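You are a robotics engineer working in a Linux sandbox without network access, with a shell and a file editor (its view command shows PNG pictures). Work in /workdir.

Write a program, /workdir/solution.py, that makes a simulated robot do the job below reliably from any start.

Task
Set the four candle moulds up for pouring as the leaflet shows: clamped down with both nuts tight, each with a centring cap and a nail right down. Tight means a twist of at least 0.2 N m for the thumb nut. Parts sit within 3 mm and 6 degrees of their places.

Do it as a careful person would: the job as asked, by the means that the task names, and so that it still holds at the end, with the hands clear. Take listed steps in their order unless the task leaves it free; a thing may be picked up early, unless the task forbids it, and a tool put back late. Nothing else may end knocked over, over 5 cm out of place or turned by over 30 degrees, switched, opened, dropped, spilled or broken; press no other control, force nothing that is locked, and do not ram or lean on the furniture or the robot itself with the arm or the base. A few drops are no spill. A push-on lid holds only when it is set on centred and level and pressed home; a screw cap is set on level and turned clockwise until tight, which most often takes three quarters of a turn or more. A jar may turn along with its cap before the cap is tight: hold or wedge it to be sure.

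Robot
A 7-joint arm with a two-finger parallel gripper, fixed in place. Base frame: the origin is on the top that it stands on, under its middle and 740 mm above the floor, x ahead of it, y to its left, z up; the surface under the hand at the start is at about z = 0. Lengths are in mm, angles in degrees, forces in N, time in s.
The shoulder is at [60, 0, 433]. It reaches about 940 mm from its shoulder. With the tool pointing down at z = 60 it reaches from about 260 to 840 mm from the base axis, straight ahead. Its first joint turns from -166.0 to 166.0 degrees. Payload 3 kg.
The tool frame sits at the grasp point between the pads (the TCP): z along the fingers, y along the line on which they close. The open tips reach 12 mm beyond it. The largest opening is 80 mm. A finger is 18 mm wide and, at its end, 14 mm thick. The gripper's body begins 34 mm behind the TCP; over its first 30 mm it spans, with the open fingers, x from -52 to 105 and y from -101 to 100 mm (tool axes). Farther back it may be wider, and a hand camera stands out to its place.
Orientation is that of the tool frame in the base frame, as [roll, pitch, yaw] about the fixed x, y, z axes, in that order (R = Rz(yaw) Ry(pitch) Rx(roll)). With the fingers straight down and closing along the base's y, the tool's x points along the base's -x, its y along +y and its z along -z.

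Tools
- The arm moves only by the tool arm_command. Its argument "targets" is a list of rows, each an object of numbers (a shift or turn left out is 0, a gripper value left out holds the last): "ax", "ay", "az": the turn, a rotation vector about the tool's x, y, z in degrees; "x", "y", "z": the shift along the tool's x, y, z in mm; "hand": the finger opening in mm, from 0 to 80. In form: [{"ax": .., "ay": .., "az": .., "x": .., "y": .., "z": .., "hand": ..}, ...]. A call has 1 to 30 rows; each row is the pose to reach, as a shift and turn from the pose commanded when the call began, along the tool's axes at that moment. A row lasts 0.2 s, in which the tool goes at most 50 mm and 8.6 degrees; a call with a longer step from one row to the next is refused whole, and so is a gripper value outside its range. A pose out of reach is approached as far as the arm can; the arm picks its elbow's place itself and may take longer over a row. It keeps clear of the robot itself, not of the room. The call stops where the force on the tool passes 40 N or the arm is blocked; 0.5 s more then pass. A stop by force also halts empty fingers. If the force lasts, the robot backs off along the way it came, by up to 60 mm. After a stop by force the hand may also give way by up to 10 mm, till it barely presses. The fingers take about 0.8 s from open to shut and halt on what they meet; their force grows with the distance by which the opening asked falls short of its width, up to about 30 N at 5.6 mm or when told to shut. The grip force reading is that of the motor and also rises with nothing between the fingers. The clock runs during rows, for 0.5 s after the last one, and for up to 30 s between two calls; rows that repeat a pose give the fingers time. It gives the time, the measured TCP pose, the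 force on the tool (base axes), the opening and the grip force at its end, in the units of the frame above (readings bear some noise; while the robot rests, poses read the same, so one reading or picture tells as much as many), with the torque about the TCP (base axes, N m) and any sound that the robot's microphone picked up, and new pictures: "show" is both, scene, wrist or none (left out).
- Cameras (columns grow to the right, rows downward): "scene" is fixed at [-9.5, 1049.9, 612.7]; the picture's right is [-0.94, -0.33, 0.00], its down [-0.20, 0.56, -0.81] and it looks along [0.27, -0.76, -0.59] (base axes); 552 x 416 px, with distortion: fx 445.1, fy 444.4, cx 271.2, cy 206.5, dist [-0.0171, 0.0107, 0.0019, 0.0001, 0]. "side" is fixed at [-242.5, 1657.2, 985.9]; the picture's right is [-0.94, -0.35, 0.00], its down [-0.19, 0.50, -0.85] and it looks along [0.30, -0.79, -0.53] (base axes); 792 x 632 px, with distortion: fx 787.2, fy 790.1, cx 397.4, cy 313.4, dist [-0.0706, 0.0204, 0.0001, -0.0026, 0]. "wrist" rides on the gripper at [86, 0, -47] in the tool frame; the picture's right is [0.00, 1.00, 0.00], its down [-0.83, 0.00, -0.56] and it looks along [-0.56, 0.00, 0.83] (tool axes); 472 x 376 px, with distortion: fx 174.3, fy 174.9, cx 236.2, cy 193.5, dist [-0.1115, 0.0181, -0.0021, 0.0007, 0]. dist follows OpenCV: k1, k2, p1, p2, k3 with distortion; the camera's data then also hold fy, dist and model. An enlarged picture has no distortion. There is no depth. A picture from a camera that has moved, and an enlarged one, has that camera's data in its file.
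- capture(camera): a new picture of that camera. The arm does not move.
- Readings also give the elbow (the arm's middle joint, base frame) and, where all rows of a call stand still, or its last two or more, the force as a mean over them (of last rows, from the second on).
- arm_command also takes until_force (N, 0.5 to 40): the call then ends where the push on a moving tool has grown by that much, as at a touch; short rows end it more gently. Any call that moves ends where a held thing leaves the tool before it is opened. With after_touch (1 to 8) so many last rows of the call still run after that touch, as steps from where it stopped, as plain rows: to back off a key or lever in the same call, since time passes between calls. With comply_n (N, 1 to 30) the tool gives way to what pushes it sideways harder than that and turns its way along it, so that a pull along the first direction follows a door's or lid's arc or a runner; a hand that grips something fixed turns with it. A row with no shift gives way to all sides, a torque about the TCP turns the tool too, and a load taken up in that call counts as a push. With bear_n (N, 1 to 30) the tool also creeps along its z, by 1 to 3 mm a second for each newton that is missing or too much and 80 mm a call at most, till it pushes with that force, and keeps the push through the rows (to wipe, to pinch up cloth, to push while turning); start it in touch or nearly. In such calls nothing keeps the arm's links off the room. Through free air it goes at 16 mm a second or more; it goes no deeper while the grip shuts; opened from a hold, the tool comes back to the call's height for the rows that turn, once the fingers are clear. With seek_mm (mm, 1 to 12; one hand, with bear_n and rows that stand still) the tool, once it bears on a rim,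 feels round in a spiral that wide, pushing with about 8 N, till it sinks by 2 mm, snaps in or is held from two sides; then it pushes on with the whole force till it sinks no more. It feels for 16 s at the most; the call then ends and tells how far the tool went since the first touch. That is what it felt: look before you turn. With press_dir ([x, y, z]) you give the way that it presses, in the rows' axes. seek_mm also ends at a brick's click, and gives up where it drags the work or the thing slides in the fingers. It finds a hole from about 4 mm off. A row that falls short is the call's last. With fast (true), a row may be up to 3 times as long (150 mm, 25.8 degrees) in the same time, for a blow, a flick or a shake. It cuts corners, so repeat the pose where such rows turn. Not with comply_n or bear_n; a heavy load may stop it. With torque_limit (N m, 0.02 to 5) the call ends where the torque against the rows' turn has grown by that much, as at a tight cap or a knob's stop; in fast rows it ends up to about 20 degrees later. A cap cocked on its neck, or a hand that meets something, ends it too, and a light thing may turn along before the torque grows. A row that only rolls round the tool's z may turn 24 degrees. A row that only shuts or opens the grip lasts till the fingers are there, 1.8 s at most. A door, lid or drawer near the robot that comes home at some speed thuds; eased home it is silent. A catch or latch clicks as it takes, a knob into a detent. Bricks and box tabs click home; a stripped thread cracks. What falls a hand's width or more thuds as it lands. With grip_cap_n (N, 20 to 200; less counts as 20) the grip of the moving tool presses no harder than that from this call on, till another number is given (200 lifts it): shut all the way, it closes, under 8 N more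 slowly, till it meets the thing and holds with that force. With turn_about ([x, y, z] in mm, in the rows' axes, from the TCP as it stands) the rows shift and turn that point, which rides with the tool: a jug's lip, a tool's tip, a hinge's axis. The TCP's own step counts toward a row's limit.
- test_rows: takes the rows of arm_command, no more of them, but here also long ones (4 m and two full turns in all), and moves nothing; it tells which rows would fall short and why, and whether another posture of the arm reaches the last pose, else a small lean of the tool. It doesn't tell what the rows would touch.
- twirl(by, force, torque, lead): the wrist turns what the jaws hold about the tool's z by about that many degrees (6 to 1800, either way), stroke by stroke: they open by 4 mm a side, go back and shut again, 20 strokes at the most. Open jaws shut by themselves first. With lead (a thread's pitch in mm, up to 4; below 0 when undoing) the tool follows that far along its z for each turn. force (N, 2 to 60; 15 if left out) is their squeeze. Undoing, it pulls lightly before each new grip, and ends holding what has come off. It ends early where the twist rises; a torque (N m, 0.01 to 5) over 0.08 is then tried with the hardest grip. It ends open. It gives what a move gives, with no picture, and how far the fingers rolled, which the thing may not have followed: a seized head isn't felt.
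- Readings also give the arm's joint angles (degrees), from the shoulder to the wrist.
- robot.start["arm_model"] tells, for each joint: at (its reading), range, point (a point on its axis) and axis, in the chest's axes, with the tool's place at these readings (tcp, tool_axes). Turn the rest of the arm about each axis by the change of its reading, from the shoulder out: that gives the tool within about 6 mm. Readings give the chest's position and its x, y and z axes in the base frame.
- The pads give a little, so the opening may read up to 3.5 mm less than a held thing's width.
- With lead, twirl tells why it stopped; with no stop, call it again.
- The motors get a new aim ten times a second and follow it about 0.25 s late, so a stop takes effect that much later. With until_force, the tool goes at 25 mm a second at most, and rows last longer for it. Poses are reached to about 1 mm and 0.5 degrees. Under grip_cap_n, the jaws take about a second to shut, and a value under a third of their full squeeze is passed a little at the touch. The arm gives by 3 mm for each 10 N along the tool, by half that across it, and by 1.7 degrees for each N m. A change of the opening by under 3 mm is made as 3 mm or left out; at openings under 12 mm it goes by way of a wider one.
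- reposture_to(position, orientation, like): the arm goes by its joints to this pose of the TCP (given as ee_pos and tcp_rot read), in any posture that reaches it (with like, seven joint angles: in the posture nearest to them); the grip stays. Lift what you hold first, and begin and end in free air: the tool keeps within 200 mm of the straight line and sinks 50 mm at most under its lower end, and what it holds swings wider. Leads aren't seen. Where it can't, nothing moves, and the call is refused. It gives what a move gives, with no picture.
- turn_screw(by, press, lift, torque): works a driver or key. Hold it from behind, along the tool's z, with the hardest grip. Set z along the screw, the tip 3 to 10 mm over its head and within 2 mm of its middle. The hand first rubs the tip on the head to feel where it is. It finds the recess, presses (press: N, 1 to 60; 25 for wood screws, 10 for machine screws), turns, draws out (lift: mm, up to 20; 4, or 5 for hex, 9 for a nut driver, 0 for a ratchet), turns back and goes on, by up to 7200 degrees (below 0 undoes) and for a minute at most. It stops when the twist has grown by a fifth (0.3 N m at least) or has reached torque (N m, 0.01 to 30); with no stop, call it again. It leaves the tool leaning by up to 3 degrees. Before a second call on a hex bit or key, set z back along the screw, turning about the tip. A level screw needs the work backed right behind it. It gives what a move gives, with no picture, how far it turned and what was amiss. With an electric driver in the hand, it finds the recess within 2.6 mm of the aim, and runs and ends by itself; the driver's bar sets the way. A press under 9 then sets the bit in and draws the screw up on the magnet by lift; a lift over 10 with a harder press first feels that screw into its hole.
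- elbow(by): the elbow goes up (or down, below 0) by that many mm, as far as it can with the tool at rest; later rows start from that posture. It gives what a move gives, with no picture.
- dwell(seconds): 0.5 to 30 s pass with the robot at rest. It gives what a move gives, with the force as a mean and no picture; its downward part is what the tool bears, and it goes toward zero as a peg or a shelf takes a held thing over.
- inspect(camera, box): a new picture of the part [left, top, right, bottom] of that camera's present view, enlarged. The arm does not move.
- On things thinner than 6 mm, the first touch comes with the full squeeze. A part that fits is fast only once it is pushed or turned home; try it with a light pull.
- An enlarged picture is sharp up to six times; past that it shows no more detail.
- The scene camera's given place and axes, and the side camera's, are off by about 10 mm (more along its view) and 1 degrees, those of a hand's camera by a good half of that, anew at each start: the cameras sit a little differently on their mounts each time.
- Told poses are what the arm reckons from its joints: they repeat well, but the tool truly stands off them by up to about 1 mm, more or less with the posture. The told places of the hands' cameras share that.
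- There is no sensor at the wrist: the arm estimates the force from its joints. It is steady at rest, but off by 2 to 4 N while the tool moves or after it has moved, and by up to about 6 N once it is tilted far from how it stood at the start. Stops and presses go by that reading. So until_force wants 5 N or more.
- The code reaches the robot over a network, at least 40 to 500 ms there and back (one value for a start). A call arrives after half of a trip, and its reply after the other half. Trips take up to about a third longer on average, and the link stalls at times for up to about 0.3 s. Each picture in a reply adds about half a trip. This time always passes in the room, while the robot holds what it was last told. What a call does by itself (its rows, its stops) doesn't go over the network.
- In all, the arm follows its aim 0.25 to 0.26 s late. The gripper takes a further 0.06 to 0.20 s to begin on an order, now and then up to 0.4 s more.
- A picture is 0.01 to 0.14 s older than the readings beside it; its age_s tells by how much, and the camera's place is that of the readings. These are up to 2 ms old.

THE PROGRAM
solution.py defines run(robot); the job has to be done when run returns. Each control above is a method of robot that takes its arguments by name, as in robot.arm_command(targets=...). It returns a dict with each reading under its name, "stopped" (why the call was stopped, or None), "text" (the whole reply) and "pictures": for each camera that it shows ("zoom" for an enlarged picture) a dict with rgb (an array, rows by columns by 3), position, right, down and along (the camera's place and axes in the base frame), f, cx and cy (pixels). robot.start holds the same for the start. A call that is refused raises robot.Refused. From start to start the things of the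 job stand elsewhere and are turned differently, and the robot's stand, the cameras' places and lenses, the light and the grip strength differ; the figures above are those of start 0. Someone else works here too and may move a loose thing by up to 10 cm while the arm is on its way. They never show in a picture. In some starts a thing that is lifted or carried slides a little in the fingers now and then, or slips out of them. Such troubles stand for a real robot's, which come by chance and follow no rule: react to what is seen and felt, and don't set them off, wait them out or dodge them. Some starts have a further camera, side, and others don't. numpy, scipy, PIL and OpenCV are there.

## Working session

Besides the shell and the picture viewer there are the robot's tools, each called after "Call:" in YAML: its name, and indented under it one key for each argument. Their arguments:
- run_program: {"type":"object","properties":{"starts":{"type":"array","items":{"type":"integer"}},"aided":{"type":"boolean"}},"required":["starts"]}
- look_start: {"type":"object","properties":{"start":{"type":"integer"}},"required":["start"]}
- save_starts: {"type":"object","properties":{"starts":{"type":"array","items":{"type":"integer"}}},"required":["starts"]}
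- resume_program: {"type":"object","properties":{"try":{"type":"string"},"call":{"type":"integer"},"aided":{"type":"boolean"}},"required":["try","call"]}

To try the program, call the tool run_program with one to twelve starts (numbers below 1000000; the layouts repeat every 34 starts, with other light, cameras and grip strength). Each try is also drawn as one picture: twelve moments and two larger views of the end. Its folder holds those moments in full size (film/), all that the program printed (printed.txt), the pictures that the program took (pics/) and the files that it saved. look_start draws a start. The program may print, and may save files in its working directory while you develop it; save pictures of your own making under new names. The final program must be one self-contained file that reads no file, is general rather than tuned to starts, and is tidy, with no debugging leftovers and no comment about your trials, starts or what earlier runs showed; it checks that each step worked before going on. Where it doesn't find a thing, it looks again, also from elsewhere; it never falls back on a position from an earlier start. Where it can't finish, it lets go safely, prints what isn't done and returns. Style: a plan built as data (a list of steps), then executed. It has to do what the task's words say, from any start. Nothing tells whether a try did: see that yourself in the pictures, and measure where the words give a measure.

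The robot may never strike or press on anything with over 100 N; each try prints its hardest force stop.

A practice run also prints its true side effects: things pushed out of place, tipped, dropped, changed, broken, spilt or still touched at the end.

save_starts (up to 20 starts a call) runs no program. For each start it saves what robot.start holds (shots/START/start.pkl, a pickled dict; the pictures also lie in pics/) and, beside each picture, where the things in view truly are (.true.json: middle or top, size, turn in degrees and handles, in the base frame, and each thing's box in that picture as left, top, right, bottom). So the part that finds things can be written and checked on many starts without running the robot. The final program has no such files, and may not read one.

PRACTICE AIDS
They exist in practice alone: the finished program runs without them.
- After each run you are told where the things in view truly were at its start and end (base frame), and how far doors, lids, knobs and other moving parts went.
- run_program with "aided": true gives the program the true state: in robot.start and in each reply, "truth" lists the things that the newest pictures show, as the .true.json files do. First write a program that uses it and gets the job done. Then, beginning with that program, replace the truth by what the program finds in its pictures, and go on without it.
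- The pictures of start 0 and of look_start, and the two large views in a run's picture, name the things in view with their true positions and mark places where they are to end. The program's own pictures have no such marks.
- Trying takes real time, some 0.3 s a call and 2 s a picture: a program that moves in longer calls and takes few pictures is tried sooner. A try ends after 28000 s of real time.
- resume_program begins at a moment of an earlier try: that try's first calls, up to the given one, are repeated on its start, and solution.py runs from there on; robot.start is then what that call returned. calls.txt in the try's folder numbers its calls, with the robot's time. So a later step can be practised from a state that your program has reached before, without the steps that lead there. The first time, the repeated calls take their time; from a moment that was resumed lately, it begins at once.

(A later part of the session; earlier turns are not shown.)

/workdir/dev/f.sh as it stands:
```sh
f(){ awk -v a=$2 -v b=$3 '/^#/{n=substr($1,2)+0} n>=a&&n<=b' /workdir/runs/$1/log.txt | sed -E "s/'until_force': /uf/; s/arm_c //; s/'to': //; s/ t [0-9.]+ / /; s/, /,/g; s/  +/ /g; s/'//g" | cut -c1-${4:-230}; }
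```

Call:
run_program:
  starts: [340,342,343,346,348,351,355,356,360,361,368,373]

```text
start 340: the program ran to its end; ended at 1567 s after 677 calls; force stops 0; side effects: none; picture: runs/032_start340/film.png
truly, at the start (base frame, mm): cooling plate middle [257.0, 368.0, 43.0], turned -98.0 degrees; single mould middle [297.0, 179.0, 43.0], turned -91.0 degrees; centring cap middle [202.0, 182.0, 21.0], turned -91.0 degrees; long nail middle [274.0, 688.0, 59.0], turned -90.0 degrees; single mould middle [311.0, 97.0, 43.0], turned -7.0 degrees; centring cap middle [200.0, 100.0, 21.0], turned -91.0 degrees; long nail middle [274.0, 643.0, 59.0], turned -90.0 degrees; single mould middle [392.0, 177.0, 43.0], turned -91.0 degrees; centring cap middle [198.0, 18.0, 21.0], turned -91.0 degrees; long nail middle [274.0, 598.0, 59.0], turned -90.0 degrees; single mould middle [390.0, 95.0, 43.0], turned -91.0 degrees; centring cap middle [293.0, 15.0, 21.0], turned -91.0 degrees; long nail middle [274.0, 553.0, 59.0], turned -90.0 degrees; clamp plate middle [382.0, 620.0, 25.0], turned -90.0 degrees; thumb nut middle [201.0, 686.0, 17.0], turned -119.0 degrees; thumb nut middle [212.0, 575.0, 17.0], turned -90.0 degrees
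truly, at the end (base frame, mm): cooling plate middle [257.0, 368.0, 43.0], turned -98.0 degrees; single mould middle [226.0, 410.0, 44.0], turned -44.0 degrees; centring cap middle [217.0, 337.0, 83.0], turned -97.0 degrees; long nail middle [217.0, 336.0, 64.0], turned -46.0 degrees; single mould middle [300.0, 399.0, 44.0], turned 17.0 degrees; centring cap middle [226.0, 410.0, 83.0], turned 80.0 degrees; long nail middle [289.0, 326.0, 64.0], turned -61.0 degrees; single mould middle [216.0, 336.0, 44.0], turned -44.0 degrees; centring cap middle [300.0, 400.0, 82.0], turned -98.0 degrees; long nail middle [226.0, 410.0, 64.0], turned -106.0 degrees; single mould middle [289.0, 326.0, 44.0], turned -70.0 degrees; centring cap middle [289.0, 326.0, 82.0], turned -98.0 degrees; long nail middle [300.0, 400.0, 64.0], turned -106.0 degrees; clamp plate middle [258.0, 368.0, 78.0], turned -98.0 degrees; thumb nut middle [245.0, 278.0, 76.0], turned 126.0 degrees; thumb nut middle [270.0, 457.0, 76.0], turned -83.0 degrees
#125 clear caps from the plate's side: the fingers didn't close on the cap
#142 clear caps from the plate's side: the cap isn't where it was
#568 fit cap 4: the arm fell short on its way down
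#677 The moulds are ready for pouring.

start 342: the program ran to its end; ended at 1701 s after 651 calls; force stops 0; side effects: none; picture: runs/032_start342/film.png
truly, at the start (base frame, mm): cooling plate middle [244.0, 261.0, 43.0], turned -98.0 degrees; single mould middle [320.0, 79.0, 43.0], turned -91.0 degrees; centring cap middle [225.0, 81.0, 21.0], turned -91.0 degrees; long nail middle [274.0, 588.0, 59.0], turned -90.0 degrees; single mould middle [319.0, -3.0, 43.0], turned -91.0 degrees; centring cap middle [224.0, -1.0, 21.0], turned -91.0 degrees; long nail middle [274.0, 543.0, 59.0], turned -90.0 degrees; single mould middle [415.0, 77.0, 43.0], turned -91.0 degrees; centring cap middle [222.0, -83.0, 21.0], turned -91.0 degrees; long nail middle [274.0, 498.0, 59.0], turned -90.0 degrees; single mould middle [414.0, -5.0, 43.0], turned -91.0 degrees; centring cap middle [317.0, -85.0, 21.0], turned -91.0 degrees; long nail middle [274.0, 453.0, 59.0], turned -90.0 degrees; clamp plate middle [382.0, 520.0, 25.0], turned -90.0 degrees; thumb nut middle [212.0, 555.0, 17.0], turned -90.0 degrees; thumb nut middle [171.0, 442.0, 11.0], turned -76.0 degrees
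truly, at the end (base frame, mm): cooling plate middle [244.0, 262.0, 43.0], turned -97.0 degrees; single mould middle [212.0, 304.0, 44.0], turned -67.0 degrees; centring cap middle [275.0, 220.0, 82.0], turned -98.0 degrees; long nail middle [203.0, 230.0, 64.0], turned -37.0 degrees; single mould middle [286.0, 294.0, 44.0], turned -50.0 degrees; centring cap middle [285.0, 295.0, 82.0], turned -99.0 degrees; long nail middle [275.0, 220.0, 64.0], turned -54.0 degrees; single mould middle [203.0, 230.0, 44.0], turned -68.0 degrees; centring cap middle [212.0, 304.0, 83.0], turned -98.0 degrees; long nail middle [212.0, 305.0, 64.0], turned -117.0 degrees; single mould middle [276.0, 220.0, 44.0], turned -72.0 degrees; centring cap middle [203.0, 230.0, 83.0], turned -97.0 degrees; long nail middle [285.0, 295.0, 64.0], turned -121.0 degrees; clamp plate middle [244.0, 263.0, 78.0], turned -98.0 degrees; thumb nut middle [233.0, 173.0, 76.0], turned 125.0 degrees; thumb nut middle [256.0, 351.0, 76.0], turned -66.0 degrees
#651 The moulds are ready for pouring.

start 343: the program ran to its end; ended at 1919 s after 722 calls; force stops 0; side effects: none; picture: runs/032_start343/film.png
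truly, at the start (base frame, mm): cooling plate middle [271.0, 260.0, 43.0], turned -14.0 degrees; single mould middle [321.0, 75.0, 43.0], turned -96.0 degrees; centring cap middle [226.0, 86.0, 21.0], turned -96.0 degrees; long nail middle [276.0, 589.0, 59.0], turned -92.0 degrees; single mould middle [312.0, -6.0, 43.0], turned -96.0 degrees; centring cap middle [217.0, 4.0, 21.0], turned -96.0 degrees; long nail middle [275.0, 544.0, 59.0], turned -92.0 degrees; single mould middle [415.0, 64.0, 43.0], turned -96.0 degrees; centring cap middle [208.0, -77.0, 21.0], turned -96.0 degrees; long nail middle [274.0, 499.0, 59.0], turned -92.0 degrees; single mould middle [406.0, -17.0, 43.0], turned -96.0 degrees; centring cap middle [302.0, -88.0, 21.0], turned -96.0 degrees; long nail middle [272.0, 454.0, 59.0], turned -92.0 degrees; clamp plate middle [382.0, 518.0, 25.0], turned -92.0 degrees; thumb nut middle [214.0, 598.0, 17.0], turned 125.0 degrees; thumb nut middle [231.0, 451.0, 17.0], turned 161.0 degrees
truly, at the end (base frame, mm): cooling plate middle [271.0, 260.0, 43.0], turned -14.0 degrees; single mould middle [245.0, 305.0, 44.0], turned -64.0 degrees; centring cap middle [298.0, 215.0, 82.0], turned -14.0 degrees; long nail middle [227.0, 232.0, 64.0], turned -53.0 degrees; single mould middle [316.0, 287.0, 44.0], turned -50.0 degrees; centring cap middle [317.0, 287.0, 83.0], turned -14.0 degrees; long nail middle [298.0, 215.0, 64.0], turned -143.0 degrees; single mould middle [227.0, 233.0, 44.0], turned -50.0 degrees; centring cap middle [245.0, 305.0, 83.0], turned -13.0 degrees; long nail middle [245.0, 305.0, 64.0], turned -97.0 degrees; single mould middle [298.0, 215.0, 44.0], turned -76.0 degrees; centring cap middle [227.0, 232.0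, 83.0], turned -13.0 degrees; long nail middle [317.0, 288.0, 64.0], turned -112.0 degrees; clamp plate middle [272.0, 261.0, 78.0], turned -14.0 degrees; thumb nut middle [184.0, 282.0, 76.0], turned 98.0 degrees; thumb nut middle [358.0, 238.0, 76.0], turned 46.0 degrees
#156 fit nut 1: the nut has left the fingers
#206 fit nut 2: the nut isn't seen where it was let go
#722 The moulds are ready for pouring.

start 346: the program ran to its end; ended at 1839 s after 686 calls; force stops 0; side effects: none; picture: runs/032_start346/film.png
truly, at the start (base frame, mm): cooling plate middle [239.0, 245.0, 43.0], turned -91.0 degrees; single mould middle [315.0, 82.0, 43.0], turned -90.0 degrees; centring cap middle [220.0, 82.0, 21.0], turned -90.0 degrees; long nail middle [274.0, 588.0, 59.0], turned -90.0 degrees; single mould middle [315.0, 0.0, 43.0], turned -90.0 degrees; centring cap middle [220.0, 0.0, 21.0], turned -90.0 degrees; long nail middle [274.0, 543.0, 59.0], turned -90.0 degrees; single mould middle [410.0, 82.0, 43.0], turned -90.0 degrees; centring cap middle [220.0, -82.0, 21.0], turned -90.0 degrees; long nail middle [274.0, 498.0, 59.0], turned -90.0 degrees; single mould middle [410.0, 0.0, 43.0], turned -90.0 degrees; centring cap middle [315.0, -82.0, 21.0], turned -90.0 degrees; long nail middle [274.0, 453.0, 59.0], turned -90.0 degrees; clamp plate middle [382.0, 520.0, 25.0], turned -90.0 degrees; thumb nut middle [166.0, 604.0, 13.0], turned 96.0 degrees; thumb nut middle [170.0, 458.0, 10.0], turned 168.0 degrees
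truly, at the end (base frame, mm): cooling plate middle [239.0, 245.0, 43.0], turned -91.0 degrees; single mould middle [203.0, 283.0, 44.0], turned -31.0 degrees; centring cap middle [201.0, 209.0, 82.0], turned -91.0 degrees; long nail middle [201.0, 209.0, 64.0], turned -54.0 degrees; single mould middle [277.0, 281.0, 44.0], turned -47.0 degrees; centring cap middle [277.0, 282.0, 83.0], turned -91.0 degrees; long nail middle [275.0, 207.0, 64.0], turned -39.0 degrees; single mould middle [202.0, 209.0, 44.0], turned -74.0 degrees; centring cap middle [203.0, 283.0, 83.0], turned -91.0 degrees; long nail middle [203.0, 284.0, 64.0], turned -130.0 degrees; single mould middle [276.0, 208.0, 44.0], turned -74.0 degrees; centring cap middle [275.0, 207.0, 82.0], turned -92.0 degrees; long nail middle [277.0, 281.0, 64.0], turned -129.0 degrees; clamp plate middle [240.0, 245.0, 78.0], turned -91.0 degrees; thumb nut middle [237.0, 155.0, 76.0], turned -28.0 degrees; thumb nut middle [242.0, 335.0, 76.0], turned 141.0 degrees
#686 The moulds are ready for pouring.

start 348: the program ran to its end; ended at 1583 s after 715 calls; force stops 0; side effects: none; picture: runs/032_start348/film.png
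truly, at the start (base frame, mm): cooling plate middle [243.0, 304.0, 43.0], turned -88.0 degrees; single mould middle [315.0, 132.0, 43.0], turned -90.0 degrees; centring cap middle [220.0, 132.0, 21.0], turned -90.0 degrees; long nail middle [274.0, 638.0, 59.0], turned -90.0 degrees; single mould middle [315.0, 50.0, 43.0], turned -90.0 degrees; centring cap middle [220.0, 50.0, 21.0], turned -90.0 degrees; long nail middle [274.0, 593.0, 59.0], turned -90.0 degrees; single mould middle [428.0, 149.0, 43.0], turned -34.0 degrees; centring cap middle [220.0, -32.0, 21.0], turned -90.0 degrees; long nail middle [274.0, 548.0, 59.0], turned -90.0 degrees; single mould middle [410.0, 50.0, 43.0], turned -90.0 degrees; centring cap middle [315.0, -32.0, 21.0], turned -90.0 degrees; long nail middle [274.0, 503.0, 59.0], turned -90.0 degrees; clamp plate middle [382.0, 570.0, 25.0], turned -90.0 degrees; thumb nut middle [206.0, 646.0, 17.0], turned -122.0 degrees; thumb nut middle [165.0, 475.0, 13.0], turned 84.0 degrees
truly, at the end (base frame, mm): cooling plate middle [243.0, 304.0, 43.0], turned -88.0 degrees; single mould middle [205.0, 339.0, 44.0], turned -39.0 degrees; centring cap middle [281.0, 268.0, 82.0], turned -88.0 degrees; long nail middle [208.0, 266.0, 64.0], turned -45.0 degrees; single mould middle [279.0, 342.0, 44.0], turned -43.0 degrees; centring cap middle [204.0, 339.0, 83.0], turned -87.0 degrees; long nail middle [281.0, 268.0, 64.0], turned -140.0 degrees; single mould middle [208.0, 266.0, 44.0], turned 26.0 degrees; centring cap middle [278.0, 342.0, 82.0], turned -87.0 degrees; long nail middle [204.0, 339.0, 64.0], turned -81.0 degrees; single mould middle [282.0, 268.0, 44.0], turned -70.0 degrees; centring cap middle [208.0, 266.0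, 83.0], turned -88.0 degrees; long nail middle [278.0, 342.0, 64.0], turned -111.0 degrees; clamp plate middle [244.0, 303.0, 78.0], turned -88.0 degrees; thumb nut middle [247.0, 214.0, 76.0], turned 147.0 degrees; thumb nut middle [240.0, 394.0, 76.0], turned 31.0 degrees
#149 clear nuts from the plate's side: the nut isn't seen where it was let go
#715 The moulds are ready for pouring.

start 351: the program ran to its end; ended at 1492 s after 671 calls; force stops 1, the hardest at 40 N; side effects: none; picture: runs/032_start351/film.png
truly, at the start (base frame, mm): cooling plate middle [262.0, 158.0, 43.0], turned -90.0 degrees; single mould middle [304.0, -16.0, 43.0], turned -94.0 degrees; centring cap middle [209.0, -10.0, 21.0], turned -94.0 degrees; long nail middle [274.0, 488.0, 59.0], turned -90.0 degrees; single mould middle [299.0, -98.0, 43.0], turned -94.0 degrees; centring cap middle [204.0, -92.0, 21.0], turned -94.0 degrees; long nail middle [274.0, 443.0, 59.0], turned -90.0 degrees; single mould middle [399.0, -23.0, 43.0], turned -94.0 degrees; centring cap middle [199.0, -174.0, 21.0], turned -94.0 degrees; long nail middle [274.0, 398.0, 59.0], turned -90.0 degrees; single mould middle [377.0, -108.0, 43.0], turned -26.0 degrees; centring cap middle [293.0, -180.0, 21.0], turned -94.0 degrees; long nail middle [274.0, 353.0, 59.0], turned -90.0 degrees; clamp plate middle [388.0, 394.0, 25.0], turned -87.0 degrees; thumb nut middle [170.0, 498.0, 10.0], turned 28.0 degrees; thumb nut middle [209.0, 326.0, 17.0], turned 41.0 degrees
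truly, at the end (base frame, mm): cooling plate middle [263.0, 159.0, 43.0], turned -90.0 degrees; single mould middle [300.0, 196.0, 44.0], turned -59.0 degrees; centring cap middle [300.0, 196.0, 83.0], turned -90.0 degrees; long nail middle [226.0, 122.0, 64.0], turned -52.0 degrees; single mould middle [300.0, 122.0, 44.0], turned -51.0 degrees; centring cap middle [300.0, 122.0, 83.0], turned -90.0 degrees; long nail middle [226.0, 195.0, 64.0], turned -54.0 degrees; single mould middle [226.0, 122.0, 44.0], turned -76.0 degrees; centring cap middle [226.0, 195.0, 82.0], turned -90.0 degrees; long nail middle [300.0, 122.0, 64.0], turned 167.0 degrees; single mould middle [226.0, 196.0, 44.0], turned 34.0 degrees; centring cap middle [226.0, 122.0, 82.0], turned -90.0 degrees; long nail middle [300.0, 196.0, 64.0], turned -84.0 degrees; clamp plate middle [264.0, 159.0, 78.0], turned 90.0 degrees; thumb nut middle [263.0, 249.0, 76.0], turned 12.0 degrees; thumb nut middle [263.0, 69.0, 76.0], turned -118.0 degrees
#580 fit nail 1: the nail isn't seen where it was let go
#671 The moulds are ready for pouring.

start 355: the program ran to its end; ended at 1639 s after 672 calls; force stops 0; side effects: none; picture: runs/032_start355/film.png
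truly, at the start (base frame, mm): cooling plate middle [247.0, 265.0, 43.0], turned -80.0 degrees; single mould middle [304.0, 77.0, 43.0], turned -96.0 degrees; centring cap middle [209.0, 87.0, 21.0], turned -96.0 degrees; long nail middle [274.0, 588.0, 59.0], turned -90.0 degrees; single mould middle [295.0, -4.0, 43.0], turned -96.0 degrees; centring cap middle [200.0, 6.0, 21.0], turned -96.0 degrees; long nail middle [274.0, 543.0, 59.0], turned -90.0 degrees; single mould middle [398.0, 67.0, 43.0], turned -96.0 degrees; centring cap middle [192.0, -76.0, 21.0], turned -96.0 degrees; long nail middle [274.0, 498.0, 59.0], turned -90.0 degrees; single mould middle [389.0, -15.0, 43.0], turned -96.0 degrees; centring cap middle [286.0, -86.0, 21.0], turned -96.0 degrees; long nail middle [274.0, 453.0, 59.0], turned -90.0 degrees; clamp plate middle [382.0, 520.0, 25.0], turned -90.0 degrees; thumb nut middle [164.0, 566.0, 13.0], turned -101.0 degrees; thumb nut middle [226.0, 462.0, 17.0], turned -104.0 degrees
truly, at the end (base frame, mm): cooling plate middle [247.0, 265.0, 43.0], turned -80.0 degrees; single mould middle [205.0, 295.0, 44.0], turned -70.0 degrees; centring cap middle [290.0, 235.0, 83.0], turned -80.0 degrees; long nail middle [217.0, 222.0, 64.0], turned -25.0 degrees; single mould middle [278.0, 308.0, 44.0], turned -28.0 degrees; centring cap middle [278.0, 308.0, 83.0], turned -81.0 degrees; long nail middle [290.0, 235.0, 64.0], turned -73.0 degrees; single mould middle [218.0, 222.0, 44.0], turned -86.0 degrees; centring cap middle [205.0, 295.0, 83.0], turned -79.0 degrees; long nail middle [205.0, 295.0, 64.0], turned -121.0 degrees; single mould middle [290.0, 235.0, 44.0], turned -37.0 degrees; centring cap middle [217.0, 222.0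, 83.0], turned -79.0 degrees; long nail middle [278.0, 308.0, 64.0], turned -87.0 degrees; clamp plate middle [248.0, 266.0, 78.0], turned -80.0 degrees; thumb nut middle [232.0, 354.0, 76.0], turned -130.0 degrees; thumb nut middle [263.0, 176.0, 76.0], turned -94.0 degrees
#555 fit cap 3: the cap has slipped in the fingers
#672 The moulds are ready for pouring.

start 356: the program ran to its end; ended at 1512 s after 690 calls; force stops 1, the hardest at 40 N; side effects: none; picture: runs/032_start356/film.png
truly, at the start (base frame, mm): cooling plate middle [253.0, 263.0, 43.0], turned -96.0 degrees; single mould middle [317.0, 90.0, 43.0], turned -92.0 degrees; centring cap middle [222.0, 92.0, 21.0], turned -92.0 degrees; long nail middle [274.0, 588.0, 59.0], turned -90.0 degrees; single mould middle [315.0, 8.0, 43.0], turned -92.0 degrees; centring cap middle [220.0, 10.0, 21.0], turned -92.0 degrees; long nail middle [274.0, 543.0, 59.0], turned -90.0 degrees; single mould middle [431.0, 92.0, 43.0], turned 28.0 degrees; centring cap middle [218.0, -72.0, 21.0], turned -92.0 degrees; long nail middle [274.0, 498.0, 59.0], turned -90.0 degrees; single mould middle [410.0, 5.0, 43.0], turned -92.0 degrees; centring cap middle [313.0, -74.0, 21.0], turned -92.0 degrees; long nail middle [274.0, 453.0, 59.0], turned -90.0 degrees; clamp plate middle [382.0, 520.0, 25.0], turned -90.0 degrees; thumb nut middle [211.0, 567.0, 17.0], turned -97.0 degrees; thumb nut middle [237.0, 424.0, 17.0], turned 84.0 degrees
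truly, at the end (base frame, mm): cooling plate middle [253.0, 263.0, 43.0], turned -95.0 degrees; single mould middle [220.0, 304.0, 44.0], turned -18.0 degrees; centring cap middle [214.0, 229.0, 83.0], turned -96.0 degrees; long nail middle [214.0, 229.0, 64.0], turned -62.0 degrees; single mould middle [293.0, 297.0, 44.0], turned -52.0 degrees; centring cap middle [294.0, 296.0, 83.0], turned -96.0 degrees; long nail middle [286.0, 223.0, 64.0], turned -133.0 degrees; single mould middle [213.0, 230.0, 44.0], turned 64.0 degrees; centring cap middle [220.0, 303.0, 83.0], turned -95.0 degrees; long nail middle [219.0, 303.0, 64.0], turned -59.0 degrees; single mould middle [287.0, 223.0, 44.0], turned -47.0 degrees; centring cap middle [286.0, 223.0, 82.0], turned -95.0 degrees; long nail middle [294.0, 296.0, 64.0], turned -97.0 degrees; clamp plate middle [254.0, 263.0, 78.0], turned -95.0 degrees; thumb nut middle [245.0, 174.0, 76.0], turned 88.0 degrees; thumb nut middle [261.0, 353.0, 76.0], turned 41.0 degrees
#64 fit mould 2: the fingers didn't close on the mould
#80 fit mould 2: the mould isn't where it was
#690 The moulds are ready for pouring.

start 360: the program ran to its end; ended at 1854 s after 721 calls; force stops 0; side effects: none; picture: runs/032_start360/film.png
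truly, at the start (base frame, mm): cooling plate middle [394.0, -16.0, 43.0], turned -129.0 degrees; single mould middle [271.0, -139.0, 43.0], turned -88.0 degrees; centring cap middle [218.0, -83.0, 21.0], turned -140.0 degrees; long nail middle [611.0, 216.0, 59.0], turned -134.0 degrees; single mould middle [216.0, -208.0, 43.0], turned -140.0 degrees; centring cap middle [155.0, -135.0, 21.0], turned -140.0 degrees; long nail middle [580.0, 184.0, 59.0], turned -134.0 degrees; single mould middle [356.0, -229.0, 43.0], turned -70.0 degrees; centring cap middle [92.0, -188.0, 21.0], turned -140.0 degrees; long nail middle [548.0, 152.0, 59.0], turned -134.0 degrees; single mould middle [276.0, -281.0, 43.0], turned -140.0 degrees; centring cap middle [153.0, -261.0, 21.0], turned -140.0 degrees; long nail middle [517.0, 120.0, 59.0], turned -134.0 degrees; clamp plate middle [640.0, 92.0, 25.0], turned -134.0 degrees; thumb nut middle [556.0, 284.0, 17.0], turned -60.0 degrees; thumb nut middle [423.0, 186.0, 13.0], turned -136.0 degrees
truly, at the end (base frame, mm): cooling plate middle [393.0, -17.0, 43.0], turned -129.0 degrees; single mould middle [445.0, -12.0, 44.0], turned -42.0 degrees; centring cap middle [398.0, -69.0, 83.0], turned 50.0 degrees; long nail middle [342.0, -23.0, 64.0], turned -91.0 degrees; single mould middle [398.0, -69.0, 44.0], turned -109.0 degrees; centring cap middle [446.0, -12.0, 83.0], turned -128.0 degrees; long nail middle [387.0, 36.0, 64.0], turned -129.0 degrees; single mould middle [342.0, -22.0, 44.0], turned -79.0 degrees; centring cap middle [387.0, 36.0, 83.0], turned -129.0 degrees; long nail middle [398.0, -70.0, 64.0], turned -130.0 degrees; single mould middle [388.0, 35.0, 44.0], turned -76.0 degrees; centring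 cap middle [342.0, -23.0, 82.0], turned -130.0 degrees; long nail middle [445.0, -12.0, 64.0], turned -136.0 degrees; clamp plate middle [393.0, -18.0, 78.0], turned -129.0 degrees; thumb nut middle [336.0, -86.0, 76.0], turned -151.0 degrees; thumb nut middle [450.0, 53.0, 76.0], turned -89.0 degrees
#597 fit cap 4: the cap isn't seen where it was let go
#721 The moulds are ready for pouring.

start 361: the program ran to its end; ended at 1753 s after 721 calls; force stops 1, the hardest at 40 N; side effects: none; picture: runs/032_start361/film.png
truly, at the start (base frame, mm): cooling plate middle [257.0, 261.0, 43.0], turned -89.0 degrees; single mould middle [286.0, 90.0, 43.0], turned 7.0 degrees; centring cap middle [187.0, 76.0, 21.0], turned -90.0 degrees; long nail middle [276.0, 600.0, 59.0], turned -89.0 degrees; single mould middle [282.0, -6.0, 43.0], turned -90.0 degrees; centring cap middle [187.0, -6.0, 21.0], turned -90.0 degrees; long nail middle [277.0, 555.0, 59.0], turned -89.0 degrees; single mould middle [377.0, 76.0, 43.0], turned -90.0 degrees; centring cap middle [187.0, -88.0, 21.0], turned -90.0 degrees; long nail middle [278.0, 510.0, 59.0], turned -89.0 degrees; single mould middle [377.0, -6.0, 43.0], turned -90.0 degrees; centring cap middle [282.0, -88.0, 21.0], turned -90.0 degrees; long nail middle [279.0, 465.0, 59.0], turned -89.0 degrees; clamp plate middle [425.0, 571.0, 25.0], turned -178.0 degrees; thumb nut middle [167.0, 590.0, 13.0], turned -89.0 degrees; thumb nut middle [199.0, 469.0, 17.0], turned -128.0 degrees
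truly, at the end (base frame, mm): cooling plate middle [257.0, 261.0, 43.0], turned -89.0 degrees; single mould middle [220.0, 297.0, 44.0], turned 41.0 degrees; centring cap middle [220.0, 223.0, 83.0], turned -89.0 degrees; long nail middle [220.0, 223.0, 64.0], turned -30.0 degrees; single mould middle [294.0, 298.0, 44.0], turned -74.0 degrees; centring cap middle [294.0, 298.0, 83.0], turned -94.0 degrees; long nail middle [294.0, 225.0, 64.0], turned -67.0 degrees; single mould middle [221.0, 223.0, 44.0], turned -55.0 degrees; centring cap middle [220.0, 297.0, 83.0], turned -88.0 degrees; long nail middle [220.0, 297.0, 64.0], turned -62.0 degrees; single mould middle [294.0, 224.0, 44.0], turned -74.0 degrees; centring cap middle [294.0, 225.0, 83.0], turned -90.0 degrees; long nail middle [294.0, 298.0, 64.0], turned -82.0 degrees; clamp plate middle [258.0, 260.0, 78.0], turned -89.0 degrees; thumb nut middle [255.0, 351.0, 76.0], turned 87.0 degrees; thumb nut middle [258.0, 171.0, 76.0], turned 87.0 degrees
#103 fit mould 3: the mould isn't where it was
#611 fit cap 4: the arm fell short on its way down
#721 The moulds are ready for pouring.

start 368: the program ran to its end; ended at 2109 s after 865 calls; force stops 0; side effects: none; picture: runs/032_start368/film.png
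truly, at the start (base frame, mm): cooling plate middle [373.0, 10.0, 43.0], turned -133.0 degrees; single mould middle [292.0, -156.0, 43.0], turned -160.0 degrees; centring cap middle [206.0, -83.0, 21.0], turned -137.0 degrees; long nail middle [610.0, 222.0, 59.0], turned -135.0 degrees; single mould middle [212.0, -209.0, 43.0], turned -137.0 degrees; centring cap middle [147.0, -140.0, 21.0], turned -137.0 degrees; long nail middle [578.0, 190.0, 59.0], turned -135.0 degrees; single mould middle [337.0, -221.0, 43.0], turned -137.0 degrees; centring cap middle [87.0, -196.0, 21.0], turned -137.0 degrees; long nail middle [546.0, 158.0, 59.0], turned -135.0 degrees; single mould middle [277.0, -278.0, 43.0], turned -137.0 degrees; centring cap middle [152.0, -265.0, 21.0], turned -137.0 degrees; long nail middle [514.0, 126.0, 59.0], turned -135.0 degrees; clamp plate middle [638.0, 97.0, 25.0], turned -135.0 degrees; thumb nut middle [570.0, 274.0, 17.0], turned 145.0 degrees; thumb nut middle [471.0, 155.0, 17.0], turned 79.0 degrees
truly, at the end (base frame, mm): cooling plate middle [372.0, 10.0, 43.0], turned -133.0 degrees; single mould middle [374.0, -43.0, 44.0], turned -143.0 degrees; centring cap middle [321.0, 7.0, 82.0], turned 46.0 degrees; long nail middle [321.0, 7.0, 64.0], turned -66.0 degrees; single mould middle [425.0, 11.0, 44.0], turned -68.0 degrees; centring cap middle [425.0, 11.0, 83.0], turned -132.0 degrees; long nail middle [371.0, 61.0, 64.0], turned -111.0 degrees; single mould middle [320.0, 7.0, 44.0], turned -111.0 degrees; centring cap middle [375.0, -43.0, 83.0], turned -133.0 degrees; long nail middle [375.0, -43.0, 64.0], turned -178.0 degrees; single mould middle [370.0, 61.0, 44.0], turned -129.0 degrees; centring cap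 middle [371.0, 61.0, 83.0], turned -133.0 degrees; long nail middle [425.0, 11.0, 64.0], turned -140.0 degrees; clamp plate middle [373.0, 8.0, 78.0], turned -133.0 degrees; thumb nut middle [311.0, -56.0, 76.0], turned 7.0 degrees; thumb nut middle [434.0, 75.0, 76.0], turned 95.0 degrees
#116 fit mould 2: the mould stopped 11 mm above its seat
#220 fit clamp plate: the clamp plate has left the fingers
#243 fit clamp plate: the clamp plate has left the fingers
#304 fit nut 2: the nut has left the fingers
#739 fit cap 4: the cap isn't seen where it was let go
#865 The moulds are ready for pouring.

start 373: the program ran to its end; ended at 1538 s after 682 calls; force stops 0; side effects: none; picture: runs/032_start373/film.png
truly, at the start (base frame, mm): cooling plate middle [269.0, -244.0, 43.0], turned 91.0 degrees; single mould middle [97.0, -291.0, 43.0], turned -1.0 degrees; centring cap middle [82.0, -173.0, 21.0], turned 180.0 degrees; long nail middle [589.0, -227.0, 59.0], turned -179.0 degrees; single mould middle [0.0, -267.0, 43.0], turned 180.0 degrees; centring cap middle [0.0, -172.0, 21.0], turned 180.0 degrees; long nail middle [544.0, -228.0, 59.0], turned -179.0 degrees; single mould middle [82.0, -363.0, 43.0], turned 180.0 degrees; centring cap middle [-81.0, -172.0, 21.0], turned 180.0 degrees; long nail middle [499.0, -228.0, 59.0], turned -179.0 degrees; single mould middle [0.0, -362.0, 43.0], turned 180.0 degrees; centring cap middle [-82.0, -267.0, 21.0], turned 180.0 degrees; long nail middle [454.0, -229.0, 59.0], turned -179.0 degrees; clamp plate middle [523.0, -336.0, 25.0], turned -179.0 degrees; thumb nut middle [573.0, -149.0, 17.0], turned -164.0 degrees; thumb nut middle [454.0, -121.0, 8.0], turned -115.0 degrees
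truly, at the end (base frame, mm): cooling plate middle [269.0, -243.0, 43.0], turned 90.0 degrees; single mould middle [232.0, -281.0, 44.0], turned 57.0 degrees; centring cap middle [307.0, -280.0, 82.0], turned -90.0 degrees; long nail middle [232.0, -206.0, 64.0], turned -180.0 degrees; single mould middle [306.0, -280.0, 44.0], turned -151.0 degrees; centring cap middle [233.0, -281.0, 83.0], turned -89.0 degrees; long nail middle [307.0, -206.0, 64.0], turned -158.0 degrees; single mould middle [306.0, -206.0, 44.0], turned -124.0 degrees; centring cap middle [307.0, -206.0, 82.0], turned -91.0 degrees; long nail middle [233.0, -281.0, 64.0], turned -176.0 degrees; single mould middle [232.0, -207.0, 44.0], turned -135.0 degrees; centring cap middle [232.0, -206.0, 83.0], turned -90.0 degrees; long nail middle [307.0, -281.0, 64.0], turned -173.0 degrees; clamp plate middle [270.0, -243.0, 78.0], turned 90.0 degrees; thumb nut middle [269.0, -333.0, 76.0], turned 139.0 degrees; thumb nut middle [269.0, -153.0, 76.0], turned -118.0 degrees
#84 fit mould 3: the mould has left the fingers
#125 fit mould 4: the mould has left the fingers
#682 The moulds are ready for pouring.
```

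View /workdir/runs/032_start368/film.png

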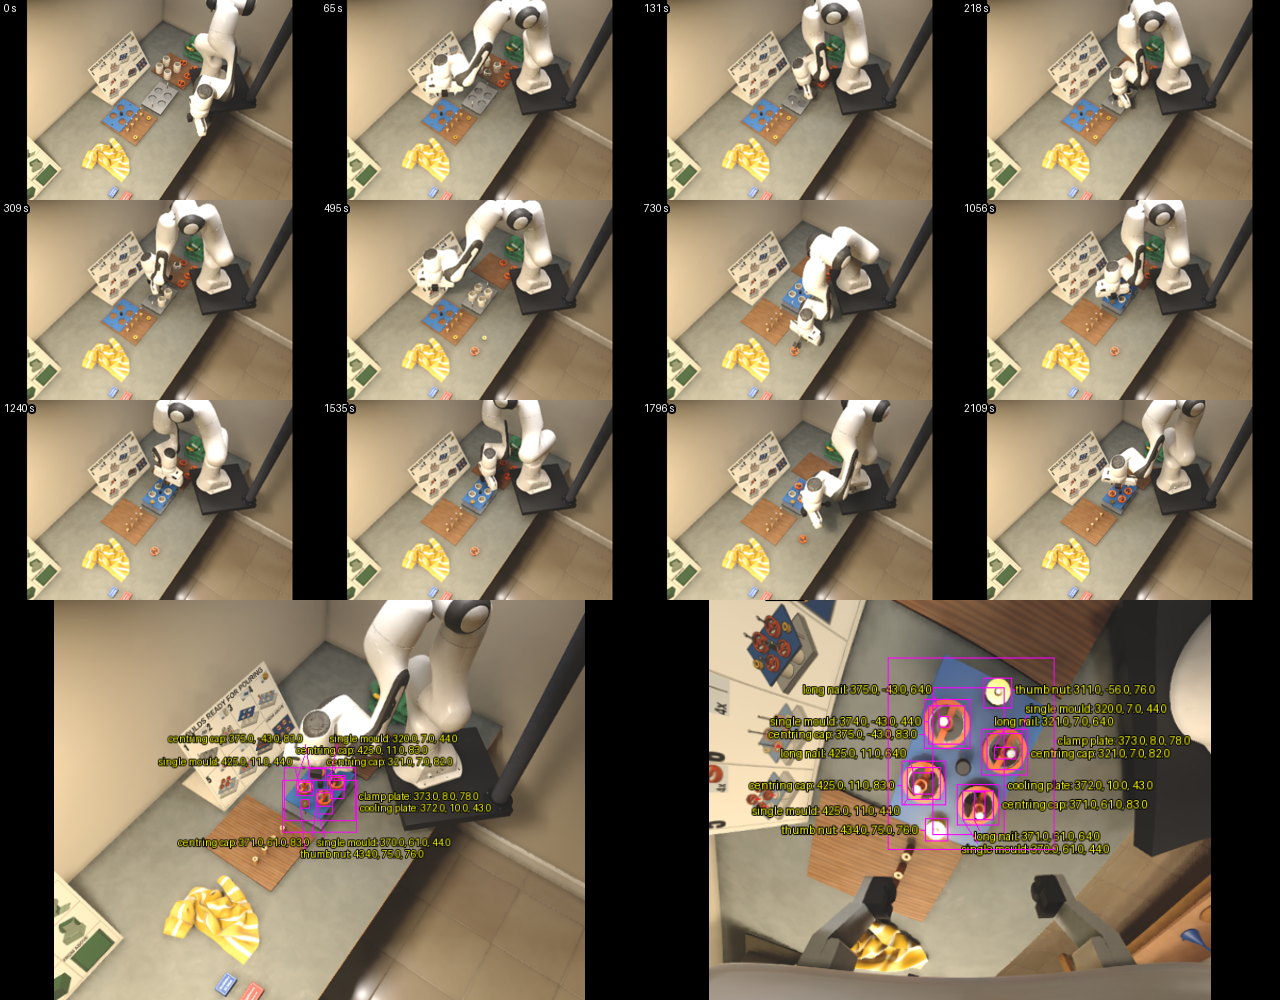

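```bash
cd /workdir; . dev/f.sh; f 032_start340 558 590 220; echo; f 032_start361 603 635 220
```

```text
#558 {uf9,[-9,1,9,0,0,0]} [224.9,410.0,109.6] F [-0.6,-0.7,0.4] w 13.9 36.7 [99,33,-18,133,-52,44,-27] 
#559 {uf7,[-11,0,11,0,0,0]} [224.3,409.8,97.7] F [-0.1,0.9,1.7] w 13.9 37.1 [98,35,-18,132,-53,43,-26] stopped in row 10: touch 
#560 {[0,0,0,0,0,0,24]} [224.3,409.8,97.7] F [0.0,1.1,1.3] w 23.9 0.0 [98,35,-18,132,-53,43,-26] 
#561 {[32,0,-32,0,0,0]} [224.5,409.4,142.2] F [-1.0,-0.2,0.7] w 23.9 0.2 [98,27,-17,135,-52,47,-29] 
 let_go #562 0.90 [-0. -0.5 -0.4 -0. -0. -0.7] [226.8 410. 70.8 0. -0. -98.6]
== fit cap 4 #562 [300056,183216] cpu 418
 grasp squar cap [199. 18. 18.] tilt 0 2 7s (lean 14,[0.0,-0.8,26.4,-180.0,15.0,-90.0],14.5,0.0,8.0)
#563 repos {dq: 4} [360.9,215.5,177.9] F [-1.4,-0.8,1.4] w 23.9 0.0 [76,8,-40,157,-79,19,-59] 
#564 repos {dq: 0} [199.4,19.0,147.5] F [1.7,1.8,-0.1] w 23.9 0.1 [28,20,-34,162,-145,-19,-39] 
#565 repos {dq: 0} [199.7,19.0,141.8] F [0.1,1.2,1.5] w 23.9 0.0 [26,21,-33,162,-144,-18,-41] 
#566 {[0,0,0,0,0,0,28]} [199.8,19.1,141.9] F [0.0,1.2,1.4] w 27.9 0.1 [26,21,-33,162,-144,-18,-41] 
 sight #567 0.88 [ 0.6 -0.7 -0.3 -0.1 -0.4 0.2] [199.3 17.7 8.7 -0.6 -0.1 88.7]
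#568 {uf9,[26,1,104,0,0,0]} [199.8,19.2,129.4] F [0.7,0.2,0.7] w 27.9 0.1 [21,23,-28,162,-141,-16,-45] ["out of reach,approached as far as the arm can: row 4 (row 4: the arm would meet the robots body; short by 7.0 mm an
!! fit cap 4: the arm fell short on its way down
 grasp squar cap [199. 18. 20.] tilt 0 2 7s (lean 54,[0.0,-2.5,26.7,180.0,-55.0,90.0],14.5,0.0,8.2)
#569 {[-3,0,-12,0,0,0]} [199.5,18.2,142.4] F [0.1,0.5,0.2] w 27.9 0.1 [26,21,-33,162,-144,-18,-41] 
#570 repos {dq: 0} [367.5,-19.3,212.4] F [-0.6,2.1,-0.8] w 27.9 0.2 [18,-7,-17,165,-40,38,-51] 
#571 repos {dq: 0} [201.4,17.6,142.7] F [0.6,2.7,-0.9] w 27.9 0.2 [-7,16,9,162,1,56,3] 
 sight #572 0.89 [-0.6 0.6 -0.1 0.1 0.4 -0.1] [198.6 18.3 8.9 -0.2 -0.2 88.6]
#573 {uf9,[-86,0,64,0,1,0]} [199.5,17.9,35.4] F [1.3,2.5,0.1] w 27.9 0.0 [-5,41,5,153,-2,41,4] 
#574 {[0,0,0,0,0,0,0]} [199.6,17.9,35.4] F [1.5,2.2,-0.8] w 13.9 36.7 [-5,41,5,153,-2,41,5] 
#575 {[98,0,-69,0,0,0]} [198.9,17.7,155.1] F [2.1,2.8,-0.8] w 13.9 36.3 [-7,13,9,164,2,59,2] 
 sight_load #576 0.89 [ 0.2 0.2 -0.1 0.1 0.1 -0. ] [197.8 18.1 128.4 -0.1 -0.2 88.7]
#577 repos {dq: 0} [305.5,177.4,160.0] F [2.2,2.7,-0.8] w 13.9 37.0 [12,22,11,141,19,66,15] 
#578 repos {dq: 0} [302.8,398.9,154.5] F [1.8,1.5,-1.8] w 13.9 36.9 [30,36,14,118,35,70,27] 
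 sight_load #579 0.91 [ 0.2 -0. -0.1 -0. -0.1 -0. ] [301.8 399.9 128.2 -0.2 -0. 82. ]
 sight_assembly #579 0.84 n473 [-0.1 -0.1 -0. 0. 0. -0. ] [258.4 368.7 -0. 0. 0. 82. ]
#580 {uf9,[-26,-1,19,0,0,0]} [301.3,399.4,122.5] F [0.8,0.9,0.0] w 13.9 36.9 [31,41,14,116,35,67,26] 
 sight_load #581 0.90 [-0.4 0. 0.2 -0. 0.1 0. ] [300. 400.5 96.3 -0.1 -0. 82. ]
 sight_assembly #581 0.82 n302 [-0.1 0.2 -0. 0. 0. 0. ] [258.2 368.6 -0. 0. 0. 82.1]
#582 {uf9,[-11,0,7,0,0,0]} [301.1,399.1,109.0] F [2.9,2.2,0.9] w 13.9 37.0 [31,43,14,115,35,66,25] 
#583 {uf7,[-12,0,9,0,0,0]} [301.4,399.2,97.3] F [1.1,1.5,0.7] w 13.9 37.1 [31,44,14,114,34,65,25] stopped in row 10: touch 
#584 {[0,0,0,0,0,0,24]} [301.4,399.2,97.2] F [1.0,1.9,0.1] w 23.9 0.0 [31,44,14,114,34,65,25] 
#585 {[37,0,-26,0,0,0]} [301.5,399.3,142.3] F [-0.1,1.7,0.2] w 23.9 0.0 [30,38,14,117,35,68,27] 
 let_go #586 0.90 [ 0.3 0.2 -0.7 0.2 0.1 -0.3] [300.3 400.4 70.5 0.1 -0.2 81.7]
== fit nail 1 #586 [300056,183216] cpu 435
 grasp squar nail [274. 690. 59.] tilt 0 120 8s (lean 0,[0.0,0.0,89.5,180.0,0.0,-75.0],3.7,0.0,1.5)
#587 repos {dq: 0} [324.3,522.1,148.3] F [0.0,0.9,0.3] w 23.9 0.0 [49,42,10,100,14,60,45] 
#588 repos {dq: 1} [273.2,689.7,143.4] F [0.4,0.8,-0.2] w 23.9 0.0 [71,53,3,82,-4,46,60] 
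#589 {[0,0,0,0,0,0,17]} [273.5,689.6,143.5] F [0.4,0.7,0.1] w 17.1 0.1 [71,53,3,82,-4,46,60] 
 sight #590 0.85 [ 0.5 -0.3 0. 0. -0.2 0. ] [275.8 689.4 9. 1. -0. -89.9]

#603 {[0,0,0,0,0,0,24]} [222.1,298.5,97.8] F [-0.7,-1.5,-0.9] w 24.0 0.0 [35,32,15,138,20,52,16] 
#604 {[32,0,-32,0,0,0]} [221.0,298.4,142.6] F [-0.6,-1.5,-1.7] w 24.0 0.1 [34,24,16,140,21,57,17] 
 let_go #605 0.89 [ 0.3 0.5 -0.5 0.1 0.2 0.9] [220.2 298.8 70.7 0.2 -0.1 91.6]
== fit cap 4 #605 [304972,145472] cpu 516
 grasp squar cap [187. -7. 19.] tilt 0 2 6s (lean 25,[0.0,-1.3,27.2,-180.0,25.0,-90.0],14.5,0.0,9.2)
#606 repos {dq: 0} [332.9,161.6,212.7] F [0.0,-0.5,-1.4] w 24.0 0.0 [14,-8,13,167,65,31,53] 
#607 repos {dq: 1} [188.5,-7.0,148.1] F [-0.2,1.3,-1.3] w 24.0 0.1 [-33,30,38,157,146,-29,40] 
#608 repos {dq: 2} [188.3,-6.6,142.7] F [-0.6,1.1,-1.4] w 24.0 0.0 [-32,31,38,157,145,-28,41] 
#609 {[0,0,0,0,0,0,28]} [188.4,-6.6,142.7] F [-0.4,1.1,-2.0] w 27.0 0.1 [-31,31,37,156,145,-29,41] 
 sight #610 0.86 [ 0.2 0.5 -0. -0.1 -0.7 -0. ] [187.4 -6.1 9. -0.3 -0. 90.3]
#611 {uf9,[45,0,96,0,1,0]} [188.4,-6.8,124.3] F [-1.4,-0.2,-0.5] w 27.0 0.1 [-27,34,34,156,142,-26,44] ["out of reach,approached as far as the arm can: row 5 (row 5: the arm would meet the robots body; short by 5.0 mm an
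!! fit cap 4: the arm fell short on its way down
 grasp squar cap [187. -6. 20.] tilt 0 2 7s (lean 54,[-21.3,-15.1,26.7,180.0,-55.0,120.0],14.5,-26.0,10.3)
#612 {[-8,0,-17,0,0,0]} [188.5,-6.5,142.4] F [-0.9,-1.0,-1.5] w 27.0 0.0 [-32,31,38,157,145,-28,41] 
#613 repos {dq: 1} [189.2,-6.6,148.9] F [-1.5,-0.7,-1.2] w 27.0 0.0 [-33,30,39,157,146,-29,40] 
#614 repos {dq: 0} [326.5,40.2,213.6] F [-1.7,-1.6,-1.6] w 27.0 0.0 [-21,-14,26,170,42,40,43] 
#615 repos {dq: 0} [202.5,-27.4,142.8] F [-0.2,-0.4,-0.4] w 27.0 0.1 [3,15,4,165,-24,56,1] 
#616 {[0,0,0,0,0,0,80]} [202.5,-27.3,143.3] F [-0.9,-0.5,-0.1] w 79.5 0.1 [3,15,4,165,-24,56,1] 
 sight #617 0.85 [ 0.1 0.2 -0.2 -0.1 0.2 -0.1] [187.5 -5.9 8.8 -0.1 0.1 90.1]
#618 {uf9,[-88,0,62,0,0,0]} [202.9,-26.8,35.7] F [-1.9,-2.3,-0.4] w 79.5 0.1 [6,41,0,154,-31,42,9] 
#619 {[0,0,0,0,0,0,0]} [202.4,-27.3,35.6] F [-1.6,-1.0,-0.2] w 14.0 29.2 [5,41,0,154,-31,42,9] 
#620 {[98,0,-68,0,0,0]} [202.1,-27.5,154.4] F [-1.5,-1.3,-1.9] w 14.0 28.9 [3,12,4,165,-23,58,0] 
 sight_load #621 0.71 [-0.6 -0.1 -0.4 0.1 -0. -0.1] [199.6 -29. 127.4 0.1 -0. 89.9]
#622 repos {dq: 0} [296.8,300.1,155.0] F [-1.9,-0.4,-0.6] w 14.0 28.6 [40,34,5,119,10,81,9] 
 sight_load #623 0.82 [ 0.1 -0. 0. 0.1 0.1 0.4] [294. 298.8 128.3 0.2 0.1 91. ]
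 sight_assembly #623 0.79 n532 [ 0.4 0.6 -0.8 0. 0. 0.3] [256.8 261.9 -0.8 0. 0. 90.9]
#624 {uf9,[-27,0,19,0,0,0]} [296.1,300.9,122.1] F [-2.4,-0.6,-1.3] w 14.0 28.7 [40,39,5,118,9,78,9] 
 sight_load #625 0.84 [-0.5 0. 0. -0.1 -0. 0.5] [293. 299.4 95.4 0.1 0.2 91.4]
 sight_assembly #625 0.76 n289 [-0.2 -0.2 -0.8 0. 0. -0.3] [256.9 261.9 -0.8 0. 0. 90.6]
#626 {uf9,[-11,0,7,-1,0,0]} [296.5,301.1,109.4] F [-1.4,-0.4,-0.8] w 14.0 29.1 [40,40,5,117,10,77,9] 
#627 {uf7,[-12,0,9,0,0,0]} [296.7,300.6,97.7] F [-2.3,-0.9,-0.7] w 14.0 28.6 [40,42,5,116,10,76,9] stopped in row 10: touch 
#628 {[0,0,0,0,0,0,24]} [296.7,300.6,97.7] F [-1.8,-0.6,-1.2] w 24.0 0.1 [40,42,5,116,10,76,9] 
#629 {[37,0,-26,0,0,0]} [296.2,300.3,142.5] F [-1.5,-1.3,-2.2] w 24.0 0.1 [40,36,6,119,10,79,10] 
 let_go #630 0.85 [ 0.4 0.2 -0.4 0. 0.1 -4.2] [293.8 299.5 70.8 0.1 -0. 86.4]
== fit nail 1 #630 [304972,145472] cpu 534
 grasp squar nail [276. 602. 59.] tilt 0 120 26s (lean 14,[0.0,0.8,89.4,-180.0,-15.0,-90.0],3.7,0.0,3.2)
#631 repos {dq: 1} [307.6,446.6,147.9] F [-2.0,-0.9,-1.1] w 24.0 0.1 [54,36,2,110,14,64,32] 
#632 repos {dq: 2} [276.0,601.5,144.1] F [0.0,-0.9,-1.2] w 24.0 0.0 [65,42,3,100,16,44,54] 
#633 {[0,0,0,0,0,0,17]} [276.2,601.2,143.6] F [-0.1,-0.8,-0.9] w 17.0 0.0 [65,42,3,100,16,44,54] 
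 sight #634 0.82 [-0.2 -0.4 0.1 -0.1 -0.2 0. ] [276.5 601.1 9.1 1. -0.1 -88.6]
#635 {uf9,[-11,-1,44,0,0,0]} [275.8,601.1,98.0] F [-1.2,-1.2,0.2] w 17.0 0.1 [65,48,3,98,16,41,53] 
```

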